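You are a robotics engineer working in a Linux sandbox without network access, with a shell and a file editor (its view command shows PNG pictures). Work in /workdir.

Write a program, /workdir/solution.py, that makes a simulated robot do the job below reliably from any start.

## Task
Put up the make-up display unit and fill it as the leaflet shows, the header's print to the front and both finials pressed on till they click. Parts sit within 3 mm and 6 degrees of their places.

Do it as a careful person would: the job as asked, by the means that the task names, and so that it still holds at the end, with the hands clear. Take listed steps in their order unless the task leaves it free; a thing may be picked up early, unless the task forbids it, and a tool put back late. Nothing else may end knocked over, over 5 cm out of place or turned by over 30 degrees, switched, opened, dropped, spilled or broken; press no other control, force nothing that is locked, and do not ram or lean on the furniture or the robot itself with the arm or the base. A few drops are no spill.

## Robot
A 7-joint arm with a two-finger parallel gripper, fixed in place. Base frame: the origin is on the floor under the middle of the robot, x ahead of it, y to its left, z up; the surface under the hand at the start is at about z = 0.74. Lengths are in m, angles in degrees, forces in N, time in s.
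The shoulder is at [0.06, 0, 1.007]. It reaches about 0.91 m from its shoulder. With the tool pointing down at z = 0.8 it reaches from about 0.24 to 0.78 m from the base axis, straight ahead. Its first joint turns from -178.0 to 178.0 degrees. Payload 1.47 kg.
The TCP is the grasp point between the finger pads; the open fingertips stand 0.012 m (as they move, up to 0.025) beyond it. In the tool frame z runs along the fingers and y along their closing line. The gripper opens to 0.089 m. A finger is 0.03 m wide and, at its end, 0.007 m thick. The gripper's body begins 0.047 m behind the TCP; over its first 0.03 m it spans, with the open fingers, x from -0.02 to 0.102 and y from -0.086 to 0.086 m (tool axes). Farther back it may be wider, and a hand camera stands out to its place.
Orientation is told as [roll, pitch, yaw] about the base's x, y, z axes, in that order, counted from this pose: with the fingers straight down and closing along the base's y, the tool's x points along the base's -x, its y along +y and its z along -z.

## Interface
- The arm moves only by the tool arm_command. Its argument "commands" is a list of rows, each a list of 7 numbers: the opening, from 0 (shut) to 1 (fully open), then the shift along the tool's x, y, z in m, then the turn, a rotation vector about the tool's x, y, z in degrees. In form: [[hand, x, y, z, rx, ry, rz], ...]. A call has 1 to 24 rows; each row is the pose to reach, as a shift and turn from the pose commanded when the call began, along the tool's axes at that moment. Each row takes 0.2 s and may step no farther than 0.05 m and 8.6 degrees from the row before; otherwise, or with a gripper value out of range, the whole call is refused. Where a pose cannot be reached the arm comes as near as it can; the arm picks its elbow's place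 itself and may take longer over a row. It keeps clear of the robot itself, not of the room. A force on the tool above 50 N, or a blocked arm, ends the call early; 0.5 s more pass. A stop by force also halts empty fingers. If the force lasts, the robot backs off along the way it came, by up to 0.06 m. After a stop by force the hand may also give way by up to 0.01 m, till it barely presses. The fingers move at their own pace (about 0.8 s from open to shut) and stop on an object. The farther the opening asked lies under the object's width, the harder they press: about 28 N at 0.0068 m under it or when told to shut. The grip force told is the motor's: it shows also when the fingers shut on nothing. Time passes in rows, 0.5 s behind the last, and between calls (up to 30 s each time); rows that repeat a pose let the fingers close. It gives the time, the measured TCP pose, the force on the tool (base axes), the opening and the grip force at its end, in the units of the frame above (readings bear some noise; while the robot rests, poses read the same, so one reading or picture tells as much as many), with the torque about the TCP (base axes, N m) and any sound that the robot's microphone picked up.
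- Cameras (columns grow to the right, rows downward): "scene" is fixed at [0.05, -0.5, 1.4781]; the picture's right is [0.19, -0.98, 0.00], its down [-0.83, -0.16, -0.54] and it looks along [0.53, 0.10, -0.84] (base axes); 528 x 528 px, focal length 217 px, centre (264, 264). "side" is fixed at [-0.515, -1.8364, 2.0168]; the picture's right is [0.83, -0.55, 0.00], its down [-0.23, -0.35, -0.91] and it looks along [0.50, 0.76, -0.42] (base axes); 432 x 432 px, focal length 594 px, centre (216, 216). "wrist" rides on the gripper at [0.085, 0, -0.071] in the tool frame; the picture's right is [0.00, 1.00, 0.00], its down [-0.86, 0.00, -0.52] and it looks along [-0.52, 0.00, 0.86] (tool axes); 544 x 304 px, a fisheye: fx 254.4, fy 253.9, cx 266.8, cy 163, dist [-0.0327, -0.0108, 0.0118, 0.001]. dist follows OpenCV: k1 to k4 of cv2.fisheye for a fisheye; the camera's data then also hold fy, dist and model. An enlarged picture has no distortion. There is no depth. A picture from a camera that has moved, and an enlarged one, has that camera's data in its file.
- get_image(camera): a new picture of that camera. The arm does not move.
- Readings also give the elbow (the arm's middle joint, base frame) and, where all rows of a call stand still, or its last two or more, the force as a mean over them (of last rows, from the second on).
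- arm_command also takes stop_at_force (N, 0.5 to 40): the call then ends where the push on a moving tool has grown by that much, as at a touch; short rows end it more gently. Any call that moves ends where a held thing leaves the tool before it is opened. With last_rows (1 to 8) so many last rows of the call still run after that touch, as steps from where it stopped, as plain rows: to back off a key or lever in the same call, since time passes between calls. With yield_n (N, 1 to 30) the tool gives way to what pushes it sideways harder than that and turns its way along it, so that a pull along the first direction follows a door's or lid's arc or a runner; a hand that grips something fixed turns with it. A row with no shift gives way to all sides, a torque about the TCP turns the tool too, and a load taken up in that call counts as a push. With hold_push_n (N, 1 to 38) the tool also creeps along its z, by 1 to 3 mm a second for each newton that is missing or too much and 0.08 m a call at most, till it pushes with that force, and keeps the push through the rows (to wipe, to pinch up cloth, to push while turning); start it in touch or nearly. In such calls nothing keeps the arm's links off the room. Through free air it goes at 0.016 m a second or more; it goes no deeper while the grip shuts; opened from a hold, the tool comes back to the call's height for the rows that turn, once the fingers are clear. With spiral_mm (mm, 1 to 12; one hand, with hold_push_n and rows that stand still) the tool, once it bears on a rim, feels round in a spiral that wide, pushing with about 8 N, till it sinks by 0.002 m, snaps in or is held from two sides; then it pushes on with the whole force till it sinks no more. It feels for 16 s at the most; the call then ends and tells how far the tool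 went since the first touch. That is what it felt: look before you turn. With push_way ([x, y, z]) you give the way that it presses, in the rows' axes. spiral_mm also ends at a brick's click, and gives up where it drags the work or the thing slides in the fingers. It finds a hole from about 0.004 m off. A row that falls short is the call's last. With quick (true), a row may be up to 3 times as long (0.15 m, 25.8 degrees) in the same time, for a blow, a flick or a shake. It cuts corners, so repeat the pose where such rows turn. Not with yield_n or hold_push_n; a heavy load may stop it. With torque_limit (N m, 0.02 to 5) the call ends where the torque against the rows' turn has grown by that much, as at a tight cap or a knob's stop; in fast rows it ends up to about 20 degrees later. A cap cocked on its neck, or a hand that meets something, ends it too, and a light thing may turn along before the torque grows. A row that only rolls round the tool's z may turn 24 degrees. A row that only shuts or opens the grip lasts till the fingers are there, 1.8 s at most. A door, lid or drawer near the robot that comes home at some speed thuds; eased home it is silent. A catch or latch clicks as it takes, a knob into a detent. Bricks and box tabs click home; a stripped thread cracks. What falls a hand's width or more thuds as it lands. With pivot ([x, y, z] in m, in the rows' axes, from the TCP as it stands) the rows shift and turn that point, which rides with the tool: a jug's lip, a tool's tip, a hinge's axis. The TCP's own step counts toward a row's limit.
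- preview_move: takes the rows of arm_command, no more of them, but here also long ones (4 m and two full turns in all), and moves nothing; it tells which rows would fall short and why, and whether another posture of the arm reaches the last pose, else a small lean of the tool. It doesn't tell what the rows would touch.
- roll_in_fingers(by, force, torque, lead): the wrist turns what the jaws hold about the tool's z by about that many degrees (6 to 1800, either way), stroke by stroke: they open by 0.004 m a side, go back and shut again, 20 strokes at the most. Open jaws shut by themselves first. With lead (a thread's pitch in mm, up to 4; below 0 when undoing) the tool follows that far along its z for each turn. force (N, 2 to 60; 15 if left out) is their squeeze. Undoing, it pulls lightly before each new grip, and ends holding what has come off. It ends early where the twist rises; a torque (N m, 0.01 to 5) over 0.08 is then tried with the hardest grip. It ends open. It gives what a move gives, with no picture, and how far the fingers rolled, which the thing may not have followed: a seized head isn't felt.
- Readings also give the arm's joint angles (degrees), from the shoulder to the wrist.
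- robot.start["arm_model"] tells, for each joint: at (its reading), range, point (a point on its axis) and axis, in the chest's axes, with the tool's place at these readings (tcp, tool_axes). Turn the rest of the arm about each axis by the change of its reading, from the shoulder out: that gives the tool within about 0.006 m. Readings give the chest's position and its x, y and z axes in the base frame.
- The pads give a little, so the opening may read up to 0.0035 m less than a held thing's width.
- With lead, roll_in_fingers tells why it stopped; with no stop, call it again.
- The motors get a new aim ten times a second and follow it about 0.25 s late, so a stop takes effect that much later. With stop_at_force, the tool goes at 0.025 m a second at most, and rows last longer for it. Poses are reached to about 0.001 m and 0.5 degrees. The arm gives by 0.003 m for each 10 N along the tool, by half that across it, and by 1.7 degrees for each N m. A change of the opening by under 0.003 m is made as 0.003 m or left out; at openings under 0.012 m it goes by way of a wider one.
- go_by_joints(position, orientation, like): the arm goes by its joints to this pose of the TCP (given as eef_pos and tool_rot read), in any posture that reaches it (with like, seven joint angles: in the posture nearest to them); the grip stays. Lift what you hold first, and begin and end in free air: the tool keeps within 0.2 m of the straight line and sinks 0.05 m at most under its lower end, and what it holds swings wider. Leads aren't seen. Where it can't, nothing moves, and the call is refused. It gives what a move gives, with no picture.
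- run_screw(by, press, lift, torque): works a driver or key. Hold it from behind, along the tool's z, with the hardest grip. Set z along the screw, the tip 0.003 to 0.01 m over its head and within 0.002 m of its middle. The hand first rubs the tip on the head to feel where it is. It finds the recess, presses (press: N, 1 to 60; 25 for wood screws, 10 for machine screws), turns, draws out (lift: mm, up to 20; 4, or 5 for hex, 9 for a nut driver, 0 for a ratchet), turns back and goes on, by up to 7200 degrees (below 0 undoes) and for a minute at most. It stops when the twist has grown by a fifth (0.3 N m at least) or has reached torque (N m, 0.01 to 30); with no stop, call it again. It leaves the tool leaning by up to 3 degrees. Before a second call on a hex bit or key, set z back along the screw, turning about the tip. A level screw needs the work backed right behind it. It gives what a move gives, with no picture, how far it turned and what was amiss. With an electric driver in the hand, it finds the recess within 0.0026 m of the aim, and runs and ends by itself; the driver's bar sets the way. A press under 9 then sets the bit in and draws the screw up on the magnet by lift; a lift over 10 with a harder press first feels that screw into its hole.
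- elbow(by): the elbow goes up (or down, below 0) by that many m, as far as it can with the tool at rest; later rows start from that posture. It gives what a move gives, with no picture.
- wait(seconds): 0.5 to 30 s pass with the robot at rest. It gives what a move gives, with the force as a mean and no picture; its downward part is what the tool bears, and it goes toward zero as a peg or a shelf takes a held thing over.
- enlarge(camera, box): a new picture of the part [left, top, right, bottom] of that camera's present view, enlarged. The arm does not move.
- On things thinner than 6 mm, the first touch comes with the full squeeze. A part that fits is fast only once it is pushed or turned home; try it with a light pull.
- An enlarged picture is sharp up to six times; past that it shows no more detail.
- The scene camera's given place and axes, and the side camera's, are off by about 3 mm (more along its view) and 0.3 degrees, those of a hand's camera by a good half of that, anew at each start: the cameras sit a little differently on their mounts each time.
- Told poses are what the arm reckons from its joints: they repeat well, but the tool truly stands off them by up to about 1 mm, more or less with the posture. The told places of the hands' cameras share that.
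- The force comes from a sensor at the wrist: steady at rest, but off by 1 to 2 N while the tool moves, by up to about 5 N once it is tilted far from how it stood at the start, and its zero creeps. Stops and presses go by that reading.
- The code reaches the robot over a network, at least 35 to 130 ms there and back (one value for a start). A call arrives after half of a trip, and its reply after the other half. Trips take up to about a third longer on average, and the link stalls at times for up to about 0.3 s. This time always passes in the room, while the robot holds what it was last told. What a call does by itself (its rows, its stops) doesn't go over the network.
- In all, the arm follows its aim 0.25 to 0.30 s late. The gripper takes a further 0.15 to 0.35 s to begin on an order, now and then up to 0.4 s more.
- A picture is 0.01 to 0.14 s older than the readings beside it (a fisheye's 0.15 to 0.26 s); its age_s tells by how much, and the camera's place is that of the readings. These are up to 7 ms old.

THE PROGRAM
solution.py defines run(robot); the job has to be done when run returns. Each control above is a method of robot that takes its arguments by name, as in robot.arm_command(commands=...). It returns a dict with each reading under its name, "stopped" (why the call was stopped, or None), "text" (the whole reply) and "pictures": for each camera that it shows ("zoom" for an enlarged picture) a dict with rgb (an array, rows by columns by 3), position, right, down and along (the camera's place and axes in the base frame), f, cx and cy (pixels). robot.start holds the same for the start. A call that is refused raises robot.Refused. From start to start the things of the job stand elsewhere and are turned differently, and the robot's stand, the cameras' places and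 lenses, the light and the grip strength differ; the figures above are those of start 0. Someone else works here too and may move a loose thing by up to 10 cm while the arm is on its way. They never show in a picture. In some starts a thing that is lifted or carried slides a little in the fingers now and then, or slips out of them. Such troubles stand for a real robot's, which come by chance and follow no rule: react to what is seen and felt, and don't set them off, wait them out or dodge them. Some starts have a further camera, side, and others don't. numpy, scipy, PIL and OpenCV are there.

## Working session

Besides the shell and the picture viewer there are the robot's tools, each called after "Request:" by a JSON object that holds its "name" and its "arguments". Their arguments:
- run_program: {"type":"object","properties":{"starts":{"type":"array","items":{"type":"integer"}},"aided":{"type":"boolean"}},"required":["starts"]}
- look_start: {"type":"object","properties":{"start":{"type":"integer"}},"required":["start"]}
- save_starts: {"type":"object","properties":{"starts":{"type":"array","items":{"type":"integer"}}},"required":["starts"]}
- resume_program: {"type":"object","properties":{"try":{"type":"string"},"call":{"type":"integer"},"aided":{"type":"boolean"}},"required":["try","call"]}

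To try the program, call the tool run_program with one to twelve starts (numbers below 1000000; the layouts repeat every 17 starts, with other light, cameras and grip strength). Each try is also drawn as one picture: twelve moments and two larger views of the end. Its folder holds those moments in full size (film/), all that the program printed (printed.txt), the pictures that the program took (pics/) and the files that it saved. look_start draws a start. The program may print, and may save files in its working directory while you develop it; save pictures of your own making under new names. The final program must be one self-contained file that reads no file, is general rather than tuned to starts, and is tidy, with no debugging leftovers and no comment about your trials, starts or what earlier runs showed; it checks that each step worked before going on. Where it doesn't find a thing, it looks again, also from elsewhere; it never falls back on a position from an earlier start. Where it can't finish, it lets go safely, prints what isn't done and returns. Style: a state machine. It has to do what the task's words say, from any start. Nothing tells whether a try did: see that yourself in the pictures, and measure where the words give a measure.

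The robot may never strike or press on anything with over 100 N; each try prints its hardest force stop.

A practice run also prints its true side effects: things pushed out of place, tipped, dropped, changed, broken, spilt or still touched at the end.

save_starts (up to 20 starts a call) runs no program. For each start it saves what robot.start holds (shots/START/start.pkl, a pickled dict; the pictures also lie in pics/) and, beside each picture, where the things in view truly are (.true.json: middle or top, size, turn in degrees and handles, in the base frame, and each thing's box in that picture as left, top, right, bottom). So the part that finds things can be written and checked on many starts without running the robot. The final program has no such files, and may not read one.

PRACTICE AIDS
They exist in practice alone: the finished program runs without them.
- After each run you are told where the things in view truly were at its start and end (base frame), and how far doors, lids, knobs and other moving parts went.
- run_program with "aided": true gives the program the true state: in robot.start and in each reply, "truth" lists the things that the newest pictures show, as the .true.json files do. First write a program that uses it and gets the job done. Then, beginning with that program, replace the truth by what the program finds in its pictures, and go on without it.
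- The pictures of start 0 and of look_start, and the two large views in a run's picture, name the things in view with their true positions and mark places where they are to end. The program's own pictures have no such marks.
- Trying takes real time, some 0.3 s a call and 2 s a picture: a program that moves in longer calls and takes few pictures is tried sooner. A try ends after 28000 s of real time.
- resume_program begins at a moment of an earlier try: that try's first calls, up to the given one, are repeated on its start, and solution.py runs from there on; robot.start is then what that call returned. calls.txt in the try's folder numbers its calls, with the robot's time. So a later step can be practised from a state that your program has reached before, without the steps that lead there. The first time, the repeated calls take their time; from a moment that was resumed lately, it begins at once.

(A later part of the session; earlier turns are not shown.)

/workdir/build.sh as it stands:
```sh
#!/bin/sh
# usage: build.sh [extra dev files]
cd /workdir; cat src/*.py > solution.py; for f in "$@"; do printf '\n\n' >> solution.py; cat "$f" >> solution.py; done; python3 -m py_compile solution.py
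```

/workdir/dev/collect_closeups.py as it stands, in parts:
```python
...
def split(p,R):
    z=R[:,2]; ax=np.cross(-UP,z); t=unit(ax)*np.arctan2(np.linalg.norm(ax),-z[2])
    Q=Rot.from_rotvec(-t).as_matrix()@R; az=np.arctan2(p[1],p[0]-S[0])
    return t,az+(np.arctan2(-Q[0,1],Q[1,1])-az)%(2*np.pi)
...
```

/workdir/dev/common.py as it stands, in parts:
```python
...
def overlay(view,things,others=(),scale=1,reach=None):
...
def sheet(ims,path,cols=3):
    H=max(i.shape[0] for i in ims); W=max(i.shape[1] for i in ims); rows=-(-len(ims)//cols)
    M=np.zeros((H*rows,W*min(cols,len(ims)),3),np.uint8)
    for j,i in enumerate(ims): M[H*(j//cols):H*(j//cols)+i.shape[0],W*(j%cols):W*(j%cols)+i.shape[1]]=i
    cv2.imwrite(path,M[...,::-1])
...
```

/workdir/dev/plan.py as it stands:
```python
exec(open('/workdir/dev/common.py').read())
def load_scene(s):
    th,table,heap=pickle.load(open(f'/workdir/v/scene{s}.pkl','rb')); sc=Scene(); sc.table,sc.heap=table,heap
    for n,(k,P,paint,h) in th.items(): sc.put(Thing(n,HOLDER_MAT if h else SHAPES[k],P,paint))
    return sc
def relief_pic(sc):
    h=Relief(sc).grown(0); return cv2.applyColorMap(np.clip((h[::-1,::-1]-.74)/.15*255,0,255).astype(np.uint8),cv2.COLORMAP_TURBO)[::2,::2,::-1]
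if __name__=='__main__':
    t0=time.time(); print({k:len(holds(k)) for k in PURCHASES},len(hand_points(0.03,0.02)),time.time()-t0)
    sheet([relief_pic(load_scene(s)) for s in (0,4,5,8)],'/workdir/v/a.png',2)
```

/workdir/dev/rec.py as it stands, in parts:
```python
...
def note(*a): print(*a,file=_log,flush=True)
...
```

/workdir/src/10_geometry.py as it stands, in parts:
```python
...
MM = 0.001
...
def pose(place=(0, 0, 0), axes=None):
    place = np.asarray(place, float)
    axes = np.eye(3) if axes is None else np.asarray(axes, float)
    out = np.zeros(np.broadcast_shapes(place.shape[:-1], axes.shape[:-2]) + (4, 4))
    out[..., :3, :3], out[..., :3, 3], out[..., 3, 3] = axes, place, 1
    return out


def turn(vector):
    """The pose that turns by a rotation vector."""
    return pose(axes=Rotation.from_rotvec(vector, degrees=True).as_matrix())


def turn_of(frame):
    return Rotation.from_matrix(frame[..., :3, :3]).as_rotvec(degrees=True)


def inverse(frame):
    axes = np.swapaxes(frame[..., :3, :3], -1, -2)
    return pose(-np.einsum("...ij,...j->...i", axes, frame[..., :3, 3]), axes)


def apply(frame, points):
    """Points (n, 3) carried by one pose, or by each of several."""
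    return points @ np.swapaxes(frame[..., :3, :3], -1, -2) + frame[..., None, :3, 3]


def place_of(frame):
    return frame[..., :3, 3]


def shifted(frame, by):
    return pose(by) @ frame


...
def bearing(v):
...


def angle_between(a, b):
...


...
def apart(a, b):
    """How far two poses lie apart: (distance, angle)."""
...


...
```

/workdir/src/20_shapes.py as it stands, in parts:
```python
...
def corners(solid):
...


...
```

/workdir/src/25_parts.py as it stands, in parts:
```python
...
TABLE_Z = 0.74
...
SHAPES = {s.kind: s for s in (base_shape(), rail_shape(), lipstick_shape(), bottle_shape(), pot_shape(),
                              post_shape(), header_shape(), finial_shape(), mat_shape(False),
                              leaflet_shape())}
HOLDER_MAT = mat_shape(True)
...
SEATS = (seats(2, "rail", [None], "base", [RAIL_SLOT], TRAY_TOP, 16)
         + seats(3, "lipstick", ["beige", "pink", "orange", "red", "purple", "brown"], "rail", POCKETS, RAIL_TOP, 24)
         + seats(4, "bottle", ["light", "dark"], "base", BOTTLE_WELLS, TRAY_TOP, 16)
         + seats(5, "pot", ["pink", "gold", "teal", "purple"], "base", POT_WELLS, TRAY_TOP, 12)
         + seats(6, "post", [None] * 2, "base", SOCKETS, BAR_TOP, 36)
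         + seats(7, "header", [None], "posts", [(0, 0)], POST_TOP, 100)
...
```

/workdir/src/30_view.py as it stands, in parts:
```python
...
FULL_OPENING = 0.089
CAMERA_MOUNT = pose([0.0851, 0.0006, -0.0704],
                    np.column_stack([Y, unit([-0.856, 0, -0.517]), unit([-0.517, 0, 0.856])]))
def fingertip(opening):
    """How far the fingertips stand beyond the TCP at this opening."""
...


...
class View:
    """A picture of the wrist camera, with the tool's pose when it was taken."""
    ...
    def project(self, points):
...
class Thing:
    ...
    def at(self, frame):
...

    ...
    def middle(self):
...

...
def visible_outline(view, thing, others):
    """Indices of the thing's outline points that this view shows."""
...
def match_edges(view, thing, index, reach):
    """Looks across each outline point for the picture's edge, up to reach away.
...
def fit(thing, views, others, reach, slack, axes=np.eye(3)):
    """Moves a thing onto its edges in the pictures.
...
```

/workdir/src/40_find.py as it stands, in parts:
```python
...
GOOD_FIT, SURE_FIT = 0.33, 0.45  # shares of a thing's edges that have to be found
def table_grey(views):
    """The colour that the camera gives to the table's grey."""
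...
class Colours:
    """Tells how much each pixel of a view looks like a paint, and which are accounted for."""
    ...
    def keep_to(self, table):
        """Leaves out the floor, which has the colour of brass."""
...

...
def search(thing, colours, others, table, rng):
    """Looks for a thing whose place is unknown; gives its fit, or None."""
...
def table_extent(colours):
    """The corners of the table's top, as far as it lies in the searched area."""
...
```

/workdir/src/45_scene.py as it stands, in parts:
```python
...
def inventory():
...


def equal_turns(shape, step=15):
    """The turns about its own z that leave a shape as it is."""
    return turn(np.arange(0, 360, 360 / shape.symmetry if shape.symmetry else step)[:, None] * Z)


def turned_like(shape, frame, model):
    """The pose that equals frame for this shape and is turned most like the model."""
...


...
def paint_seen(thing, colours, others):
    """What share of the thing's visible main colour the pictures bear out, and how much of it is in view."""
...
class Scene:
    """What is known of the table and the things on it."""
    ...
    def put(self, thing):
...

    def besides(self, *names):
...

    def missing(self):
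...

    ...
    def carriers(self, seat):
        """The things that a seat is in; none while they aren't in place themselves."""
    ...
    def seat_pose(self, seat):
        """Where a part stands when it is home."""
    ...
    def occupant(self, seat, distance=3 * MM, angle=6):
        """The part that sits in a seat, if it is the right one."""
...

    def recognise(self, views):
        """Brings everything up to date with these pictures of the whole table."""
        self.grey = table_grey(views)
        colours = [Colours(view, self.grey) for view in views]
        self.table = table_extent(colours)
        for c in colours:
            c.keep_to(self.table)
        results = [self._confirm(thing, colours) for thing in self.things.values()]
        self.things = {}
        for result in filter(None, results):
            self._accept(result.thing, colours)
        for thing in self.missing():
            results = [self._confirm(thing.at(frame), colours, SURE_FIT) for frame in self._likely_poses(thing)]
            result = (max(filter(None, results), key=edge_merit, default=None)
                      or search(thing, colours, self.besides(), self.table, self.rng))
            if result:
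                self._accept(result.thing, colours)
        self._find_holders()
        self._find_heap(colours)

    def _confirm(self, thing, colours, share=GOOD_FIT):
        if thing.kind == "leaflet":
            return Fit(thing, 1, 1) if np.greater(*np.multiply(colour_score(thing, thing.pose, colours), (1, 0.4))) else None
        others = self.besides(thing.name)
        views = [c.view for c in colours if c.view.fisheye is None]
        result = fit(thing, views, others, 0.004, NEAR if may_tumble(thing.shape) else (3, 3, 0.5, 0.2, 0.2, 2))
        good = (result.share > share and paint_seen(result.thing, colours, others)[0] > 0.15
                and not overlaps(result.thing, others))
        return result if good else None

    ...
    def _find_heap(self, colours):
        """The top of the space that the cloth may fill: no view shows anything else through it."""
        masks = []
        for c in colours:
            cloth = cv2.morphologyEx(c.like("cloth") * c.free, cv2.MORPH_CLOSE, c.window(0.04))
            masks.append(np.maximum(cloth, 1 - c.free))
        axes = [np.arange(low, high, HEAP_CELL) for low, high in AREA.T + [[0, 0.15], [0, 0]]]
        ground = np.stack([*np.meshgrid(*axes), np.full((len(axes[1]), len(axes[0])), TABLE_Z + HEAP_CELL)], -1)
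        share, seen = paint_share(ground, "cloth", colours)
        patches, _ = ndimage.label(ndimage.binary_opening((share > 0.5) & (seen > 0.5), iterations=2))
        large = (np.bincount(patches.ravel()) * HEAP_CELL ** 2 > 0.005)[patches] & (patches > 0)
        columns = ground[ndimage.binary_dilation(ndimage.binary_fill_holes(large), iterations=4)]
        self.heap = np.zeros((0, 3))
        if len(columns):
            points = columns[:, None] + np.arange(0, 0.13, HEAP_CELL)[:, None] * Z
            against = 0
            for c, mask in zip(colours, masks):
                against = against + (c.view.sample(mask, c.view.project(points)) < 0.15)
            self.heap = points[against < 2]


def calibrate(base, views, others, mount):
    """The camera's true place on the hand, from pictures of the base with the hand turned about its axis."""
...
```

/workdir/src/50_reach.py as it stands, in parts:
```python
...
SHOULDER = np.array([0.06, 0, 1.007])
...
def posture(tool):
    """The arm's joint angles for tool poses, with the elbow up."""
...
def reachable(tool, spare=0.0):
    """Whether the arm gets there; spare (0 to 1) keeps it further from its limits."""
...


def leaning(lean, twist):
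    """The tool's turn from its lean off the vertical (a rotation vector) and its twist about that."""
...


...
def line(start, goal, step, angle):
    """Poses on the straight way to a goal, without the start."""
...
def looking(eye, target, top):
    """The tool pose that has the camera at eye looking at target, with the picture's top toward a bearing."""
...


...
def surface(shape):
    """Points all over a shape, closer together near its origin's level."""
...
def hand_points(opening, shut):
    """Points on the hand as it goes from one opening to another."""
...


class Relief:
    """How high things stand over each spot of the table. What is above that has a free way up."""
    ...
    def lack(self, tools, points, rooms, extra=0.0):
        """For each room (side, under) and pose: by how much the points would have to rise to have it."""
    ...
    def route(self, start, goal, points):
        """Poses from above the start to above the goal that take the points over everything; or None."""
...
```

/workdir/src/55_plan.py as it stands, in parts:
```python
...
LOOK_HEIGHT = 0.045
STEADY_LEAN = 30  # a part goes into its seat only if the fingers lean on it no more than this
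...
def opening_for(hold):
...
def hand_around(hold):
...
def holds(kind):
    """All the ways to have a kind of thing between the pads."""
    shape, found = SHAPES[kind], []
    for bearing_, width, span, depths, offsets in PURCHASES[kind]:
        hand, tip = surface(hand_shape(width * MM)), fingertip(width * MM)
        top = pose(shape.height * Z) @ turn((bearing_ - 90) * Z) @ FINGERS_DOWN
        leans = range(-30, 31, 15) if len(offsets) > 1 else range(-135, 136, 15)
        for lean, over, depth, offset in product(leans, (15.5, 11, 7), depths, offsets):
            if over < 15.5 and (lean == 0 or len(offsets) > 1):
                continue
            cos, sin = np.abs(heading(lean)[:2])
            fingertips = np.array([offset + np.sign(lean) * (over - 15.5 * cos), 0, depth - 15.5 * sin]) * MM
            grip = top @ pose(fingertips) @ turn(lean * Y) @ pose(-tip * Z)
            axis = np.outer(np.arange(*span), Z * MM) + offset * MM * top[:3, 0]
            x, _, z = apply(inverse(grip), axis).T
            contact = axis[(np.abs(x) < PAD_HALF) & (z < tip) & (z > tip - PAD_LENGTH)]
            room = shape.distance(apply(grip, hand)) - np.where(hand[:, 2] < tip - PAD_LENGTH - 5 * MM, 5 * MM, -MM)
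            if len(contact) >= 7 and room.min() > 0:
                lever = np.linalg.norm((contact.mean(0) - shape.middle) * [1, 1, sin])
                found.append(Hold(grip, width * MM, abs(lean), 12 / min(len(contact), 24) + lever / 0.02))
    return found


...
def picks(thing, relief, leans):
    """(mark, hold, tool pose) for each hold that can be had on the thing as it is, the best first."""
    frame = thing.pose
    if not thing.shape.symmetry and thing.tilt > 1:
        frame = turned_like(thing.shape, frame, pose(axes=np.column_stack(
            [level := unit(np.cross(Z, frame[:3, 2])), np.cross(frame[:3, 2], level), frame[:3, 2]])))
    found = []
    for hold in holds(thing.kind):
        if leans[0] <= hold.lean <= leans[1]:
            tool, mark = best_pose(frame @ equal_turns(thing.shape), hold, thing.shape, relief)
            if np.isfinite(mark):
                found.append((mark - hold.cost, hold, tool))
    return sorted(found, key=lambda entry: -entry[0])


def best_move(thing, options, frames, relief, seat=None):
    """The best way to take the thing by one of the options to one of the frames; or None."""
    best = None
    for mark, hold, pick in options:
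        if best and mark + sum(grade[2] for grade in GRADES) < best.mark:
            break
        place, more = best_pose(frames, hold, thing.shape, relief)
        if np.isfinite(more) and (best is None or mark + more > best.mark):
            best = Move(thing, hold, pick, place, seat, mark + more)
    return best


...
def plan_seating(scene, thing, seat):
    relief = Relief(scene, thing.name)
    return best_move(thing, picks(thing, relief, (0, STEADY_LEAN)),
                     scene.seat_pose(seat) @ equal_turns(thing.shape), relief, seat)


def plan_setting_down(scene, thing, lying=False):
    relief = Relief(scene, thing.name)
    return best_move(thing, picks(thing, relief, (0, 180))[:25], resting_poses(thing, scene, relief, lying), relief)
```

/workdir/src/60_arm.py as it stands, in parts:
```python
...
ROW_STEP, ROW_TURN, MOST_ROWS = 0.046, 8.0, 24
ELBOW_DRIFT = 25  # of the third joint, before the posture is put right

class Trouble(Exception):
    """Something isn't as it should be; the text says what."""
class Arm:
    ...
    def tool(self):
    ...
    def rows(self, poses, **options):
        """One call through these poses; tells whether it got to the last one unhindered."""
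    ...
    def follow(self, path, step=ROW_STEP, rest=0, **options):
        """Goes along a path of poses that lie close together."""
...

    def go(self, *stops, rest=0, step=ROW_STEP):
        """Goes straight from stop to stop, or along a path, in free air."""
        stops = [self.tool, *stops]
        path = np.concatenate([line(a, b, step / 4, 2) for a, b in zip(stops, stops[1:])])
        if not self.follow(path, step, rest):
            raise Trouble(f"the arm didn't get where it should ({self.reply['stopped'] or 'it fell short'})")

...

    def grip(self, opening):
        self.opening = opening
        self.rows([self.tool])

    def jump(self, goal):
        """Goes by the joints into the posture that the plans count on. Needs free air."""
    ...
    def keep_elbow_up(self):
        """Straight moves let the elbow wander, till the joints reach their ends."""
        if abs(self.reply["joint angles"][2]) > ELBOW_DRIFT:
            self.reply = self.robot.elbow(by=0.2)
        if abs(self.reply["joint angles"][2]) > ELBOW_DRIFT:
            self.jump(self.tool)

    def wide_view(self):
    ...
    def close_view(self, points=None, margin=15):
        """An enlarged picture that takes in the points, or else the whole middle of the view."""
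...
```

```bash
cd /workdir; python3 - <<'E'
p='src/60_arm.py'; s=open(p).read()
s=s.replace('''        if abs(self.reply["joint angles"][2]) > ELBOW_DRIFT:
            self.jump(self.tool)
''','').replace("ELBOW_DRIFT = 25","ELBOW_DRIFT = 20")
open(p,'w').write(s)
E
cat > dev/cal4.py <<'E'
exec(open('/workdir/dev/common.py').read())
o=pickle.load(open('/workdir/runs/011_start0/out.pkl','rb'))
cal=[View(c,0.0888,CAMERA_MOUNT) for c in o['cal']]; base=Thing('base',SHAPES['base'],o['base'])
for sub in (cal,cal[1:5],[cal[i] for i in (0,1,3,4)],[cal[i] for i in (1,2,4,5)]):
    m=calibrate(base,sub,[],CAMERA_MOUNT); d=inverse(CAMERA_MOUNT)@m; print(place_of(d)*1000,turn_of(d))
m=calibrate(base,cal,[],CAMERA_MOUNT)
m0=pickle.load(open('dev/mount0.pkl','rb')); d=inverse(CAMERA_MOUNT)@m0; print('earlier',place_of(d)*1000,turn_of(d))
for v in cal+[View(c,0.0888,m) for c in o['views'][1::2]]:
    v.camera=v.tool@m; r=fit(base,[v],[],0.003,(3,3,2,1,1,2)); print(place_of(r.thing.pose),turn_of(r.thing.pose@turn(90*Z)).round(2),round(r.share,2),round(r.amount))
sheet([overlay(v,[fit(base,[v],[],0.003,(3,3,2,1,1,2)).thing]) for v in cal[:3]],'v/a.png')
E
python3 dev/cal4.py
```

```text
[ 0.2833 -0.393  -1.2331] [0.0507 0.0335 0.0215]
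[ 0.5982  0.0263 -1.1404] [ 0.159  -0.0307 -0.0414]
[ 0.3969 -0.49   -1.219 ] [ 0.0313  0.0116 -0.0018]
[ 0.3546 -0.2403 -1.2661] [0.1031 0.0239 0.0026]
earlier [ 1.1969  0.8322 -2.5714] [ 0.1149 -0.1468  0.2199]
[ 0.5478 -0.1193  0.7395] [ 0.01  0.1  -0.27] 0.94 321
[ 0.5478 -0.1186  0.7396] [-0.    0.07 -0.28] 0.95 324
[ 0.5479 -0.1191  0.7397] [-0.07  0.1  -0.37] 0.92 309
[ 0.548  -0.1192  0.7398] [-0.16  0.   -0.36] 0.91 312
[ 0.5478 -0.1191  0.7396] [-0.23 -0.04 -0.34] 0.92 286
[ 0.5477 -0.1192  0.7391] [-0.32  0.02 -0.29] 0.89 289
[ 0.5484 -0.1189  0.7389] [ 0.03 -0.07 -0.27] 0.89 181
[ 0.5489 -0.119   0.7399] [-0.04 -0.05 -0.28] 0.93 300
[ 0.5484 -0.1194  0.7397] [-0.22 -0.01 -0.34] 0.79 268
[ 0.5489 -0.1189  0.7402] [-0.1  -0.15 -0.35] 0.87 177
[ 0.5477 -0.119   0.7396] [ 0.03 -0.07 -0.46] 0.0 0
[ 0.5487 -0.12    0.7402] [ 0.14  0.03 -0.45] 0.77 62
[ 0.5479 -0.1201  0.7396] [-0.18  0.11 -0.34] 0.75 110
[ 0.5479 -0.1199  0.7396] [-0.21 -0.07 -0.28] 0.86 332
[ 0.5477 -0.1194  0.7387] [-0.22  0.14 -0.31] 0.83 203
```

View /workdir/v/a.png

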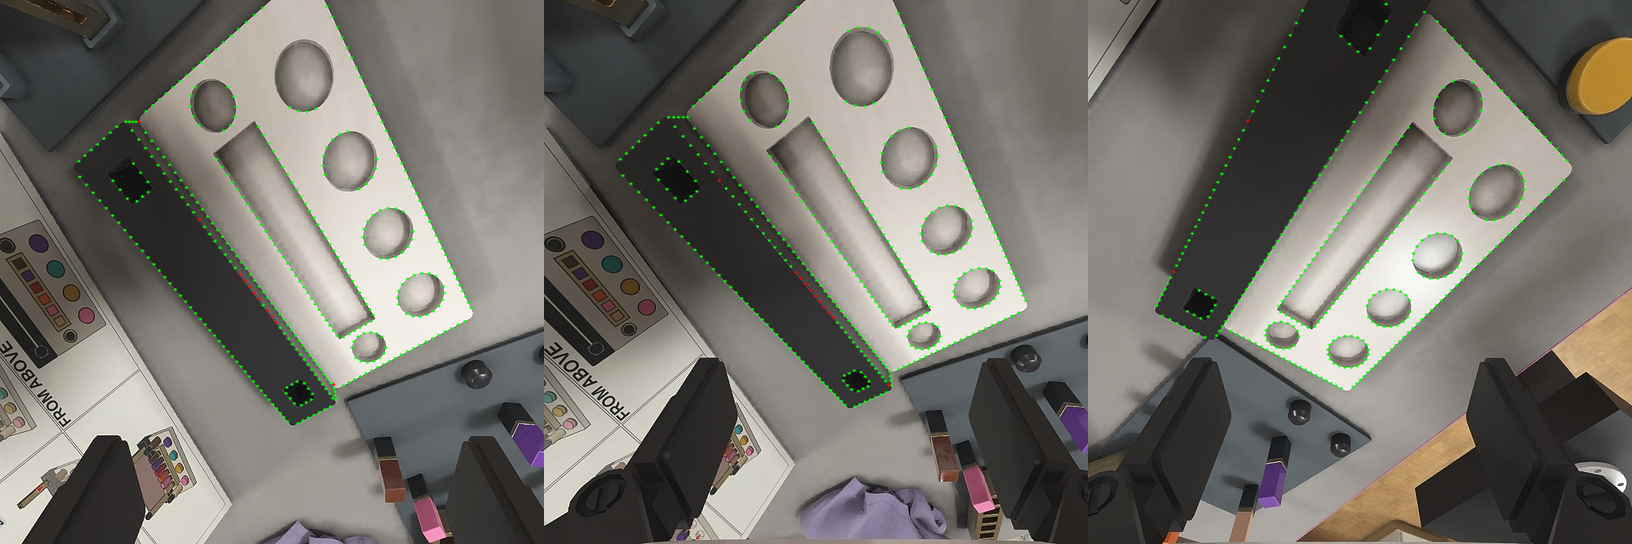

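```bash
cd /workdir; cat > src/70_job.py <<'E'


# -------------------------------------------------------------------- the job

# Where the camera stands for the survey and what it looks at.
SURVEY = [((0.47, -0.42), (0.51, -0.42)), ((0.42, -0.20), (0.45, -0.20)), ((0.55, -0.05), (0.55, -0.05)),
          ((0.43, 0.17), (0.45, 0.17)), ((0.47, 0.42), (0.51, 0.40)), ((0.66, 0.44), (0.66, 0.36)),
          ((0.78, 0.14), (0.66, 0.17)), ((0.78, -0.14), (0.62, -0.14)), ((0.71, -0.38), (0.61, -0.37))]
SURVEY_HEIGHT, CLEAR_HEIGHT = 1.15, 1.1
CALIBRATION = [(1.02, -110), (0.93, -110), (0.93, -40), (0.93, 40), (0.93, 110), (1.02, 110)]  # height, twist
HOVER = 0.005  # of a part's foot over the mouth of its seat
TOUCH = 5.0
MOST_SETBACKS, MOST_LOOKS, MOST_TROUBLES = 5, 3, 25
ROOMY = 9.0  # a move with this mark is taken without looking for a better one


class State(Enum):
    START = auto()
    SURVEY = auto()
    CHOOSE = auto()
    APPROACH = auto()
    GRASP = auto()
    CARRY = auto()
    ALIGN = auto()
    INSERT = auto()
    SET_DOWN = auto()
    RELEASE = auto()
    RECOVER = auto()
    FINISH = auto()
    DONE = auto()


class Job:
    """Each state has the method of its name, which does its work and gives the next state."""

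    def __init__(self, robot):
        self.arm, self.scene = Arm(robot), Scene()
        self.move = None  # what is being done
        self.grip = None  # the tool's pose in the axes of the thing that it holds
        self.surveyed = False  # nothing was touched since the last survey
        self.setbacks = Counter()
        self.troubles = 0

    def run(self):
        state = State.START
        while state is not State.DONE:
            try:
                state = getattr(self, state.name.lower())()
            except (Trouble, self.arm.robot.Refused) as trouble:
                print(f"{state.name.lower()}: {trouble}")
                self.troubles += 1
                if self.move:
                    self.setbacks[self.move.thing.name] += 1
                state = State.DONE if state is State.FINISH else State.RECOVER

    # ---- states

    def start(self):
        tool = self.arm.tool
        self.arm.rows(shifted(tool, np.outer(np.arange(1, 9) / 8, Z) * max(CLEAR_HEIGHT - tool[2, 3], 0)))
        self.arm.jump(self.survey_poses(0)[0])
        return State.SURVEY

    def survey(self):
        scene, views = self.scene, []
        for attempt in range(MOST_LOOKS):
            views = views[-2 * len(SURVEY):] + self.look_around(attempt)
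            if "base" not in scene.things:
                self.calibrate(views)
            scene.recognise(views)
            if all(self.setbacks[thing.name] >= MOST_SETBACKS for thing in scene.missing()):
                break
        for thing in scene.missing():
            self.setbacks[thing.name] = MOST_SETBACKS
        self.surveyed = True
        return State.CHOOSE if "base" in scene.things else State.FINISH

    def choose(self):
        scene, self.move = self.scene, None
        empty = [seat for seat in SEATS if not scene.occupant(seat)]
        placed = [scene.occupant(seat) for seat in SEATS]
        loose = [t for t in scene.besides() if t not in placed and self.setbacks[t.name] < MOST_SETBACKS]
        for step in sorted({seat.step for seat in empty}):
            pairs = [(thing, seat) for seat in empty if seat.step == step and scene.carriers(seat)
                     for thing in loose if (thing.kind, thing.paint) == (seat.kind, seat.paint)]
            self.move = self.plan(pairs)
            if self.move:
                self.surveyed = False
                return State.APPROACH
            if pairs and not self.surveyed:
                return State.SURVEY
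        return State.FINISH if self.surveyed else State.SURVEY

    def approach(self):
        arm, move = self.arm, self.move
        self.travel(approach(move.pick, LOOK_HEIGHT), opening_for(move.hold))
        self.watch()
        for _ in range(MOST_LOOKS):
            old = self.scene.things[move.thing.name]
            thing = self.locate(old, arm.close_view(old.corners, 25))
            self.move = move = move._replace(thing=thing, pick=thing.pose @ inverse(old.pose) @ move.pick)
            height = arm.tool[2, 3] - move.pick[2, 3]
            if height < 2 * LOOK_HEIGHT and apart(old.pose, thing.pose)[0] < 3 * MM:
                break
            self.check_room(move.pick)
            arm.go(approach(move.pick, height), approach(move.pick, LOOK_HEIGHT), step=0.03, rest=2)
        return State.GRASP

    def grasp(self):
        arm, (thing, hold, pick, *_) = self.arm, self.move
        top = thing.corners[:, 2].max() - pick[2, 3] + fingertip(arm.opening)
        above = approach(pick, min(top + 0.012, arm.tool[2, 3] - pick[2, 3]))
        arm.go(approach(pick, arm.tool[2, 3] - pick[2, 3]), above, step=0.02)
        if arm.feel([above, pick], TOUCH, 0.005):
            raise Trouble(f"the hand met something on its way down to the {thing.name}")
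        off = inverse(pick) @ arm.tool
        arm.grip(0)
        if not self.has(hold):
            arm.grip(opening_for(hold))
            raise Trouble(f"the fingers didn't close on the {thing.name}")
        self.grip = hold.grip @ pose(place_of(off) * [1, 0, 1]) @ turn(turn_of(off) * Y)
        del self.scene.things[thing.name]
        return State.CARRY

    def carry(self):
        arm, seat = self.arm, self.move.seat
        arm.go(shifted(arm.tool, 0.025 * Z), step=0.008)
        self.check_hold()
        self.travel(shifted(self.goal(), ((seat.depth if seat else 0) + HOVER) * Z))
        self.watch()
        return State.ALIGN if seat else State.SET_DOWN

    def align(self):
        arm, seat = self.arm, self.move.seat
        for _ in range(2 * MOST_LOOKS):
            self.look_at_seat()
            hover = shifted(self.goal(), (seat.depth + HOVER) * Z)
            distance, angle = apart(arm.tool, hover)
            if distance < 1.5 * MM and angle < 0.7:
                return State.INSERT
            self.check_room(self.goal())
            level = shifted(hover, max(arm.tool[2, 3] - hover[2, 3], 0) * Z)
            arm.go(level, hover, step=0.015, rest=2)
        raise Trouble(f"the {self.move.thing.name} didn't come to rest over its seat")

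    def insert(self):
        arm, seat, goal = self.arm, self.move.seat, self.goal()
        touched = arm.feel([shifted(goal, (seat.depth + HOVER - MM) * Z), shifted(goal, -8 * MM * Z)], TOUCH, 0.002)
        short = arm.tool[2, 3] - goal[2, 3]
        print(f"{seat.name}: {touched} {short / MM:.1f}")
        return State.RELEASE

    def set_down(self):
        arm = self.arm
        self.look_at_held(arm.close_view(self.held.corners))
        goal = self.goal()
        self.check_room(goal)
        arm.go(shifted(goal, (arm.tool[2, 3] - goal[2, 3]) * Z), shifted(goal, 2 * HOVER * Z), step=0.02)
        touched = arm.feel([shifted(goal, 8 * MM * Z), shifted(goal, -4 * MM * Z)], 3, 0.0015)
        if not touched or arm.tool[2, 3] - goal[2, 3] > 4 * MM:
            raise Trouble(f"the {self.move.thing.name} didn't meet the ground where it should")
        return State.RELEASE

    def release(self):
        arm, move = self.arm, self.move
        self.check_hold()
        self.scene.put(self.held)
        self.grip = None
        arm.grip(opening_for(move.hold))
        thing = self.scene.things[move.thing.name]
        rise = thing.corners[:, 2].max() - arm.tool[2, 3] + fingertip(arm.opening) + 0.015
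        arm.go(shifted(arm.tool, max(rise, 0.03) * Z), step=0.012, rest=2)
        self.locate(thing, arm.close_view(thing.corners, 25))
        if not (move.seat and self.scene.occupant(move.seat)):
            self.setbacks[thing.name] += 1
        return State.CHOOSE

    def recover(self):
        if self.grip is not None and self.has(self.move.hold):
            return State.FINISH
        self.grip = self.move = None
        return State.SURVEY if self.troubles < MOST_TROUBLES else State.FINISH

    def finish(self):
        undone = [seat.name for seat in SEATS if "base" not in self.scene.things or not self.scene.occupant(seat)]
        print("Not in place: " + ", ".join(undone) if undone else "The display unit is up and filled.")
        self.travel(self.survey_poses(0)[2], FULL_OPENING)
        return State.DONE

    # ---- planning

    def plan(self, pairs):
        """The next move for one of these things and seats: into the seat, else a turn on the way to it."""
        moves = []
        for thing, seat in pairs:
            moves += filter(None, [plan_seating(self.scene, thing, seat)])
            if moves and moves[-1].mark > ROOMY:
                break
        for lying in (False, True):
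            moves = moves or [move for thing in dict(pairs) if thing.tilt > 10 or not lying
                              if (move := plan_setting_down(self.scene, thing, lying))]
        return max(moves, key=lambda move: move.mark, default=None)

    def goal(self):
        """The tool's pose when the held thing is where it is going."""
        move = self.move
        frame = move.place @ inverse(move.hold.grip)
        if move.seat:
            frame = turned_like(move.thing.shape, self.scene.seat_pose(move.seat), frame)
        return frame @ self.grip

    def check_room(self, tool):
        relief = Relief(self.scene, self.move.thing.name)
        if relief.lack(tool[None], hand_around(self.move.hold), [(0, 0)]).max() > 0:
            raise Trouble(f"there is no room for the hand at the {self.move.thing.name}")

    # ---- moving

    @property
    def held(self):
        return self.move.thing.at(self.arm.tool @ inverse(self.grip))

    def has(self, hold):
        return max(hold.width - 4.5 * MM, 0.3 * MM) < self.arm.width < hold.width + 2 * MM

    def check_hold(self):
        if not self.has(self.move.hold):
            raise Trouble(f"the {self.move.thing.name} slipped out of the fingers")

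    def travel(self, goal, opening=None):
        """Takes the hand, and what it holds, over everything to a pose straight above the goal."""
        arm = self.arm
        points = hand_points(round(arm.width, 3), round(arm.width if opening is None else opening, 3))
        if self.grip is not None:
            points = np.vstack([points, apply(inverse(self.grip), surface(self.move.thing.shape))])
        path = Relief(self.scene).route(arm.tool, goal, points[::2])
        if path is None:
            raise Trouble("the arm has no free way there")
        if apart(arm.tool, path[0])[0] > 0.005:
            arm.go(path[0], step=0.03)
        arm.keep_elbow_up()
        arm.opening = arm.opening if opening is None else opening
        arm.go(*path[1:], rest=2)

    # ---- looking

    @staticmethod
    def survey_poses(attempt):
        """Later attempts look from a little to the side."""
        aside = 0.05 * (0, 1, -1)[attempt]
        poses = [looking([x - abs(aside) * (x > 0.6), y + aside, SURVEY_HEIGHT], [*target, TABLE_Z + 0.02],
                         0.3 * bearing(np.array([x, y]))) for (x, y), target in SURVEY]
        return [p for p in poses if reachable(p)]

    def look_around(self, attempt):
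        poses, views = self.survey_poses(attempt), []
        first = int(apart(self.arm.tool, np.array(poses))[0].argmin())
        for tool in poses[first:] + poses[:first]:
            self.travel(tool, FULL_OPENING)
            views += [self.arm.wide_view(), self.arm.close_view()]
        return views

    def calibrate(self, views):
        """Finds the base and, from pictures of it, the camera's true place on the hand."""
        arm, base = self.arm, self.scene.find_base(views)
        if base:
            close = []
            for height, twist in CALIBRATION:
                place = np.r_[base.middle[:2], height]
                self.travel(shifted(leaning(np.zeros(3), bearing(place - SHOULDER) + 180 + twist), place))
                close.append(arm.close_view(base.corners))
            arm.mount = calibrate(base, close, [], arm.mount)
            for view in views:
                view.camera = view.tool @ arm.mount

    def watch(self):
        """Checks that the things in sight still are where they were."""
        held = [] if self.grip is None else [self.held]
        colours = [Colours(self.arm.wide_view(), self.scene.grey)]

    def locate(self, thing, view):
        """Brings a thing's pose up to date from a close picture."""
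        others = self.scene.besides(thing.name) + ([] if self.grip is None else [self.held])
        flat = thing.tilt < 1.5
        slack = (3, 3, 0.4, 0.2, 0.2, 3) if flat else (3, 3, 1, 2, 2, 3)
        result = max((fit(thing, [view], others, reach, slack) for reach in (0.002, 0.005)), key=edge_merit)
        if result.share < GOOD_FIT:
            raise Trouble(f"the {thing.name} isn't where it was")
        self.scene.put(result.thing)
        return result.thing

    def look_at_held(self, view):
        """Brings the grip up to date: a thing may slide and turn between the pads."""
        self.check_hold()
        thing = self.move.thing.at(view.tool @ inverse(self.grip))
        result = max((fit(thing, [view], [], reach, (slide, 0.4, slide, 0.5, 2 * slide, 0.5), view.tool[:3, :3])
                      for reach, slide in ((0.002, 1), (0.006, 5))), key=edge_merit)
        if result.share > GOOD_FIT:
            self.grip = inverse(result.thing.pose) @ view.tool

    def look_at_seat(self):
        """Sees the held part and what carries its seat in the same picture."""
        seat, held = self.move.seat, self.held
        mouth = held.at(shifted(self.goal() @ inverse(self.grip), seat.depth * Z))
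        view = self.arm.close_view(np.vstack([held.corners, mouth.corners]), 20)
        self.look_at_held(view)
        for carrier in self.scene.carriers(seat):
            self.locate(carrier, view)


def run(robot):
    Job(robot).run()
E
python3 - <<'E'
p='/workdir/src/60_arm.py'; s=open(p).read()
a=s.index('    def go(self'); b=s.index('    def grip(self')
s=s[:a]+'''    def _path(self, stops, step):
        stops = [self.tool, *stops]
        return np.concatenate([line(a, b, step, 2) for a, b in zip(stops, stops[1:])])

    def go(self, *stops, rest=0, step=ROW_STEP):
        """Goes straight from stop to stop in free air."""
        if not self.follow(self._path(stops, step / 4), step, rest):
            raise Trouble(f"the arm didn't get where it should ({self.reply['stopped'] or 'it fell short'})")

    def feel(self, stops, force, step):
        """Creeps from stop to stop till it is there or touches; tells whether it touched."""
        self.follow(self._path(stops, 0.99 * step), step, stop_at_force=force)
        return bool(self.reply["stopped"])

'''+s[b:]
open(p,'w').write(s)
p='/workdir/src/45_scene.py'; s=open(p).read()
s=s.replace('''    def recognise(self, views):
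        """Brings everything up to date with these pictures of the whole table."""
        self.grey = table_grey(views)
        colours = [Colours(view, self.grey) for view in views]
        self.table = table_extent(colours)
        for c in colours:
            c.keep_to(self.table)
''','''    def _colours(self, views):
        self.grey = table_grey(views)
        colours = [Colours(view, self.grey) for view in views]
        self.table = table_extent(colours)
        for c in colours:
            c.keep_to(self.table)
        return colours

    def find_base(self, views):
        colours = self._colours(views)
        result = search(inventory()[0], colours, [], self.table, self.rng)
        if result:
            self.put(result.thing)
        return self.things.get("base")

    def recognise(self, views):
        """Brings everything up to date with these pictures of the whole table."""
        colours = self._colours(views)
''')
s=s.replace("self.heap = points[against < 2]","self.heap = points[np.logical_and.accumulate(against < 2, axis=1)]")
s=s.replace("good = (result.share > share and paint_seen(result.thing, colours, others)[0] > 0.15\n","good = (result.share > share and (thing.kind == 'header' or paint_seen(result.thing, colours, others)[0] > 0.15)\n")
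open(p,'w').write(s)
E
cat > /workdir/dev/trace.py <<'E'
import os as _os
_os.makedirs('dbg',exist_ok=True)
def _desc(P): return f'{(place_of(P)*1000).round(1)} tilt {angle_between(P[:3,2],Z):.1f} yaw {bearing(P[:3,0]):.1f}'
def _overlay(view,things,others=()):
    im=view.rgb.copy()
    for t in things:
        idx=visible_outline(view,t,[o for o in list(things)+list(others) if o.name!=t.name])
        if not len(idx): continue
        m=match_edges(view,t,idx,0.001)
        for p,s,o,px in zip(view.project(m.points),m.strength,m.offsets,m.pixel):
            cv2.circle(im,tuple(int(round(x*16)) for x in p),16,(0,255,0) if s>0.3 and abs(o)<max(0.0005,px) else (255,0,0),-1,cv2.LINE_AA,4)
    return im
def _save(job,tag,im): cv2.imwrite(f'dbg/{job.arm.robot.n:04d}_{tag.replace(" ","_")}.jpg',im[...,::-1],[cv2.IMWRITE_JPEG_QUALITY,88])
def _pack(sc): return ({n:(t.kind,t.pose,t.paint,t.shape is HOLDER_MAT) for n,t in sc.things.items()},sc.table,sc.heap)
def _snap(job):
    m=job.move
    return dict(scene=_pack(job.scene),grey=job.scene.grey,mount=job.arm.mount,grip=job.grip,opening=job.arm.opening,tool=job.arm.tool,width=job.arm.width,
        move=m and dict(thing=(m.thing.name,m.thing.kind,m.thing.pose,m.thing.paint),hold=tuple(m.hold),pick=m.pick,place=m.place,seat=m.seat and m.seat.name))
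def _wrap_state(name):
    f=getattr(Job,name)
    def g(self):
        note(f'== {name} after #{self.arm.robot.n} '+(self.move.thing.name if self.move else ''))
        _pickle.dump(_snap(self),open(f'dbg/{self.arm.robot.n:04d}_{name}.pkl','wb')); t0=_time.process_time()
        try: r=f(self)
        except Trouble as e: note('!! TROUBLE',e); raise
        if name=='choose' and self.move:
            m=self.move; note(f'   plan {m.thing.name} -> {m.seat and m.seat.name} mark {m.mark:.1f} lean {m.hold.lean} w {m.hold.width} grip {(place_of(m.hold.grip)*1000).round(0)} q7 {posture(m.pick).angles[6]:.0f}/{posture(m.place).angles[6]:.0f} cpu {_time.process_time()-t0:.1f}')
        if name=='survey':
            d=inverse(CAMERA_MOUNT)@self.arm.mount; note('   mount',(place_of(d)*1000).round(2),turn_of(d).round(2),'cpu %.0f'%(_time.process_time()-t0),'missing',[t.name for t in self.scene.missing()])
            for t in self.scene.besides(): note('    ',t.name,_desc(t.pose))
        return r
    setattr(Job,name,g)
for _s in State:
    if _s is not State.DONE: _wrap_state(_s.name.lower())
_locate=Job.locate
def locate(self,thing,view,*a,**k):
    held=[] if self.grip is None else [self.held]; new=thing
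    try: new=_locate(self,thing,view,*a,**k); return new
    finally:
        o=self.scene.besides(thing.name)+held; r=fit(new,[view],o,0.001,(.01,)*6)
        note(f'   locate {thing.name} {_desc(new.pose)} moved {((new.middle-thing.middle)*1000).round(1)} share {r.share:.2f}/{r.amount:.0f}')
        _save(self,thing.name,_overlay(view,[new]+held,o))
Job.locate=locate
_lah=Job.look_at_held
def look_at_held(self,view):
    g=self.grip; _lah(self,view); t=self.move.thing.at(view.tool@inverse(self.grip)); r=fit(t,[view],[],0.001,(.01,)*6)
    d=inverse(self.grip)@g; note(f'   held foot shift {((place_of(inverse(self.grip))-place_of(inverse(g)))*1000).round(2)} turn {turn_of(d).round(2)} share {r.share:.2f}/{r.amount:.0f}')
    if not self.move.seat: _save(self,'held',_overlay(view,[t]))
Job.look_at_held=look_at_held
_vinit=View.__init__
def _vi(self,picture,opening,mount): _vinit(self,picture,opening,mount); self.picture=picture
View.__init__=_vi
_recog=Scene.recognise; _nrec=[0]
def recognise(self,views):
    _nrec[0]+=1; _pickle.dump(dict(pics=[v.picture for v in views],mount=inverse(views[0].tool)@views[0].camera,scene=_pack(self)),open(f'dbg/survey{_nrec[0]}.pk','wb')); _recog(self,views)
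Scene.recognise=recognise
E
cd /workdir; ./build.sh dev/rec.py dev/trace.py
cat > dev/simplan.py <<'E'
exec(open('/workdir/dev/plan.py').read().split("if __name__")[0])
class R: start={}
for s in map(int,sys.argv[1].split(',')):
    j=Job(R()); j.scene=sc=load_scene(s); j.surveyed=True; t0=time.time(); out=[]; tool=Job.survey_poses(0)[2]
    for _ in range(40):
        j.surveyed=True
        if j.choose() is not State.APPROACH: break
        m=j.move; up=approach(m.pick,LOOK_HEIGHT); pts=hand_around(m.hold)
        r1=Relief(sc).route(tool,up,pts[::2]); del sc.things[m.thing.name]
        r2=Relief(sc).route(shifted(m.pick,0.025*Z),shifted(m.place,((m.seat.depth if m.seat else 0)+HOVER)*Z),np.vstack([pts,apply(inverse(m.hold.grip),surface(m.thing.shape))])[::2])
        sc.put(m.thing.at(m.place@inverse(m.hold.grip))); tool=shifted(m.place,0.04*Z)
        if not m.seat: j.setbacks[m.thing.name]+=1
        if m.mark<float(os.environ.get('M',6)) or not m.seat or r1 is None or r2 is None or m.hold.lean: out.append(f"{m.thing.name}{'' if m.seat else '>down' if sc.things[m.thing.name].tilt>45 else '>up'} m{m.mark:.1f} l{m.hold.lean}"+' NOROUTE1'*(r1 is None)+' NOROUTE2'*(r2 is None))
    print(s,'%.0fs'%(time.time()-t0),'UNDONE',[x.name for x in SEATS if not sc.occupant(x)],'; '.join(out),flush=True)
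E
export OMP_NUM_THREADS=1; M=99 python3 dev/simplan.py 1,3
```

```text
1 25s UNDONE ['light bottle'] rail m11.3 l0; beige lipstick m13.0 l0; orange lipstick m13.0 l0; red lipstick m10.3 l15; purple lipstick m10.1 l15; brown lipstick m9.3 l15; pink lipstick m8.0 l0; dark bottle m12.8 l0; light bottle>down m12.7 l90; light bottle>down m12.9 l90; light bottle>down m12.9 l90; light bottle>down m12.9 l90; light bottle>down m12.9 l90; pink pot m11.9 l0; teal pot m10.2 l0; gold pot m4.2 l0; purple pot>up m9.4 l15; purple pot m11.7 l0; left post m13.0 l0; right post m10.7 l15; header m9.6 l15; left finial m10.2 l0; right finial m11.9 l0
3 9s UNDONE [] rail m11.2 l0; beige lipstick m12.8 l0; pink lipstick m10.4 l15; orange lipstick m10.5 l15; purple lipstick m12.8 l0; brown lipstick m9.9 l15; red lipstick>up m-2.2 l45; red lipstick m8.7 l0; light bottle m12.7 l0; dark bottle m12.7 l0; pink pot m11.8 l0; gold pot m11.6 l0; teal pot m10.0 l0; purple pot m11.6 l0; left post m12.8 l0; right post m10.8 l15; header m6.5 l30; left finial m11.5 l0; right finial m9.7 l15
```

```bash
cd /workdir; python3 - <<'E'
p='/workdir/src/55_plan.py'; s=open(p).read()
s=s.replace("picks(thing, relief, (0, 180))[:25]","picks(thing, relief, (0, 180))")
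s=s.replace("""    return best_move(thing, picks(thing, relief, (0, STEADY_LEAN)),
                     scene.seat_pose(seat) @ equal_turns(thing.shape), relief, seat)""","""    options = [(mark - hold.lean / 10, hold, pick) for mark, hold, pick in picks(thing, relief, (0, STEADY_LEAN))]
    return best_move(thing, options, scene.seat_pose(seat) @ equal_turns(thing.shape), relief, seat)""")
s=s.replace("    return sorted(found, key=lambda entry: -entry[0])\n","    return found\n").replace("as it is, the best first.","as it is.")
s=s.replace("    for mark, hold, pick in options:\n","    for mark, hold, pick in sorted(options, key=lambda option: -option[0]):\n")
open(p,'w').write(s)
p='/workdir/src/70_job.py'; s=open(p).read()
s=s.replace("ROOMY = 9.0","ROOMY = 8.0")
open(p,'w').write(s)
E
./build.sh dev/rec.py dev/trace.py
```

```text
(no output)
```

Request:
{"name": "run_program", "arguments": {"starts": [0], "aided": true}}

```text
start 0: the program ran to its end; ended at 702 s after 613 calls; force stops 0; side effects: tester finial1 is still touched; picture: runs/012_start0/film.png
truly, at the start (base frame, m): tester unit base middle [0.548, -0.119, 0.763], turned -90.0 degrees; lipstick rail middle [0.617, 0.318, 0.764], turned 66.0 degrees; beige tester lipstick middle [0.444, 0.26, 0.785], turned 124.0 degrees; pink tester lipstick middle [0.585, 0.185, 0.785], turned 177.0 degrees; orange tester lipstick middle [0.518, 0.307, 0.785], turned -139.0 degrees; red tester lipstick middle [0.539, 0.21, 0.785], turned -128.0 degrees; purple tester lipstick middle [0.462, 0.144, 0.785], turned 50.0 degrees; brown tester lipstick middle [0.592, 0.112, 0.785], turned 152.0 degrees; pink shadow pot middle [0.425, -0.375, 0.757], turned 96.0 degrees; gold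 shadow pot middle [0.483, -0.292, 0.76], turned 172.0 degrees; teal shadow pot middle [0.396, -0.493, 0.752], turned -161.0 degrees; purple shadow pot middle [0.487, -0.38, 0.76], turned -89.0 degrees; light foundation bottle middle [0.613, -0.452, 0.792], turned 150.0 degrees; dark foundation bottle middle [0.54, -0.398, 0.792], turned 50.0 degrees; grooved post middle [0.576, -0.313, 0.818], turned -89.0 degrees; grooved post middle [0.579, -0.513, 0.818], turned -89.0 degrees
truly, at the end (base frame, m): tester unit base middle [0.548, -0.119, 0.763], turned -90.0 degrees; lipstick rail middle [0.544, -0.12, 0.769], turned -90.0 degrees; beige tester lipstick middle [0.444, 0.26, 0.785], turned 124.0 degrees; pink tester lipstick middle [0.585, 0.185, 0.785], turned 177.0 degrees; orange tester lipstick middle [0.518, 0.307, 0.785], turned -139.0 degrees; red tester lipstick middle [0.539, 0.21, 0.785], turned -128.0 degrees; purple tester lipstick middle [0.462, 0.144, 0.785], turned 50.0 degrees; brown tester lipstick middle [0.592, 0.112, 0.785], turned 152.0 degrees; pink shadow pot middle [0.485, -0.029, 0.766], turned 98.0 degrees; gold shadow pot middle [0.485, -0.089, 0.766], turned -146.0 degrees; teal shadow pot middle [0.483, -0.149, 0.766], turned -154.0 degrees; purple shadow pot middle [0.483, -0.209, 0.766], turned -77.0 degrees; light foundation bottle middle [0.544, -0.009, 0.797], turned 167.0 degrees; dark foundation bottle middle [0.542, -0.229, 0.797], turned 51.0 degrees; grooved post middle [0.616, -0.015, 0.823], turned -90.0 degrees; grooved post middle [0.615, -0.225, 0.823], turned -90.0 degrees
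rail: True 4.6
rail: True 4.6
rail: True 4.7
rail: True 4.6
rail: True 4.5
light bottle: True 5.5
light bottle: True 5.8
light bottle: True 5.9
light bottle: True 6.0
carry: the arm didn't get where it should (stopped in row 4: the held thing left the tool; the commanded pose is now the measured one)
dark bottle: True 5.2
dark bottle: True 5.4
dark bottle: True 5.3
dark bottle: True 5.5
dark bottle: True 5.8
pink pot: True 1.1
gold pot: True 1.0
teal pot: True 1.3
purple pot: True 1.0
left post: True 3.0
left post: True 33.7
grasp: the fingers didn't close on the left post
grasp: the fingers didn't close on the left post
grasp: the fingers didn't close on the left post
right post: True -0.6
EXC line 926, in turned_like
    return pose(place_of(frame), (turn(swing(model[:3, 2], frame[:3, 2])) @ model)[:3, :3])
                ~~~~~~~~^^^^^^^
  File "solution.py", line 62, in place_of
    return frame[..., :3, 3]
           ~~~~~^^^^^^^^^^^^
TypeError: 'NoneType' object is not subscriptable
```

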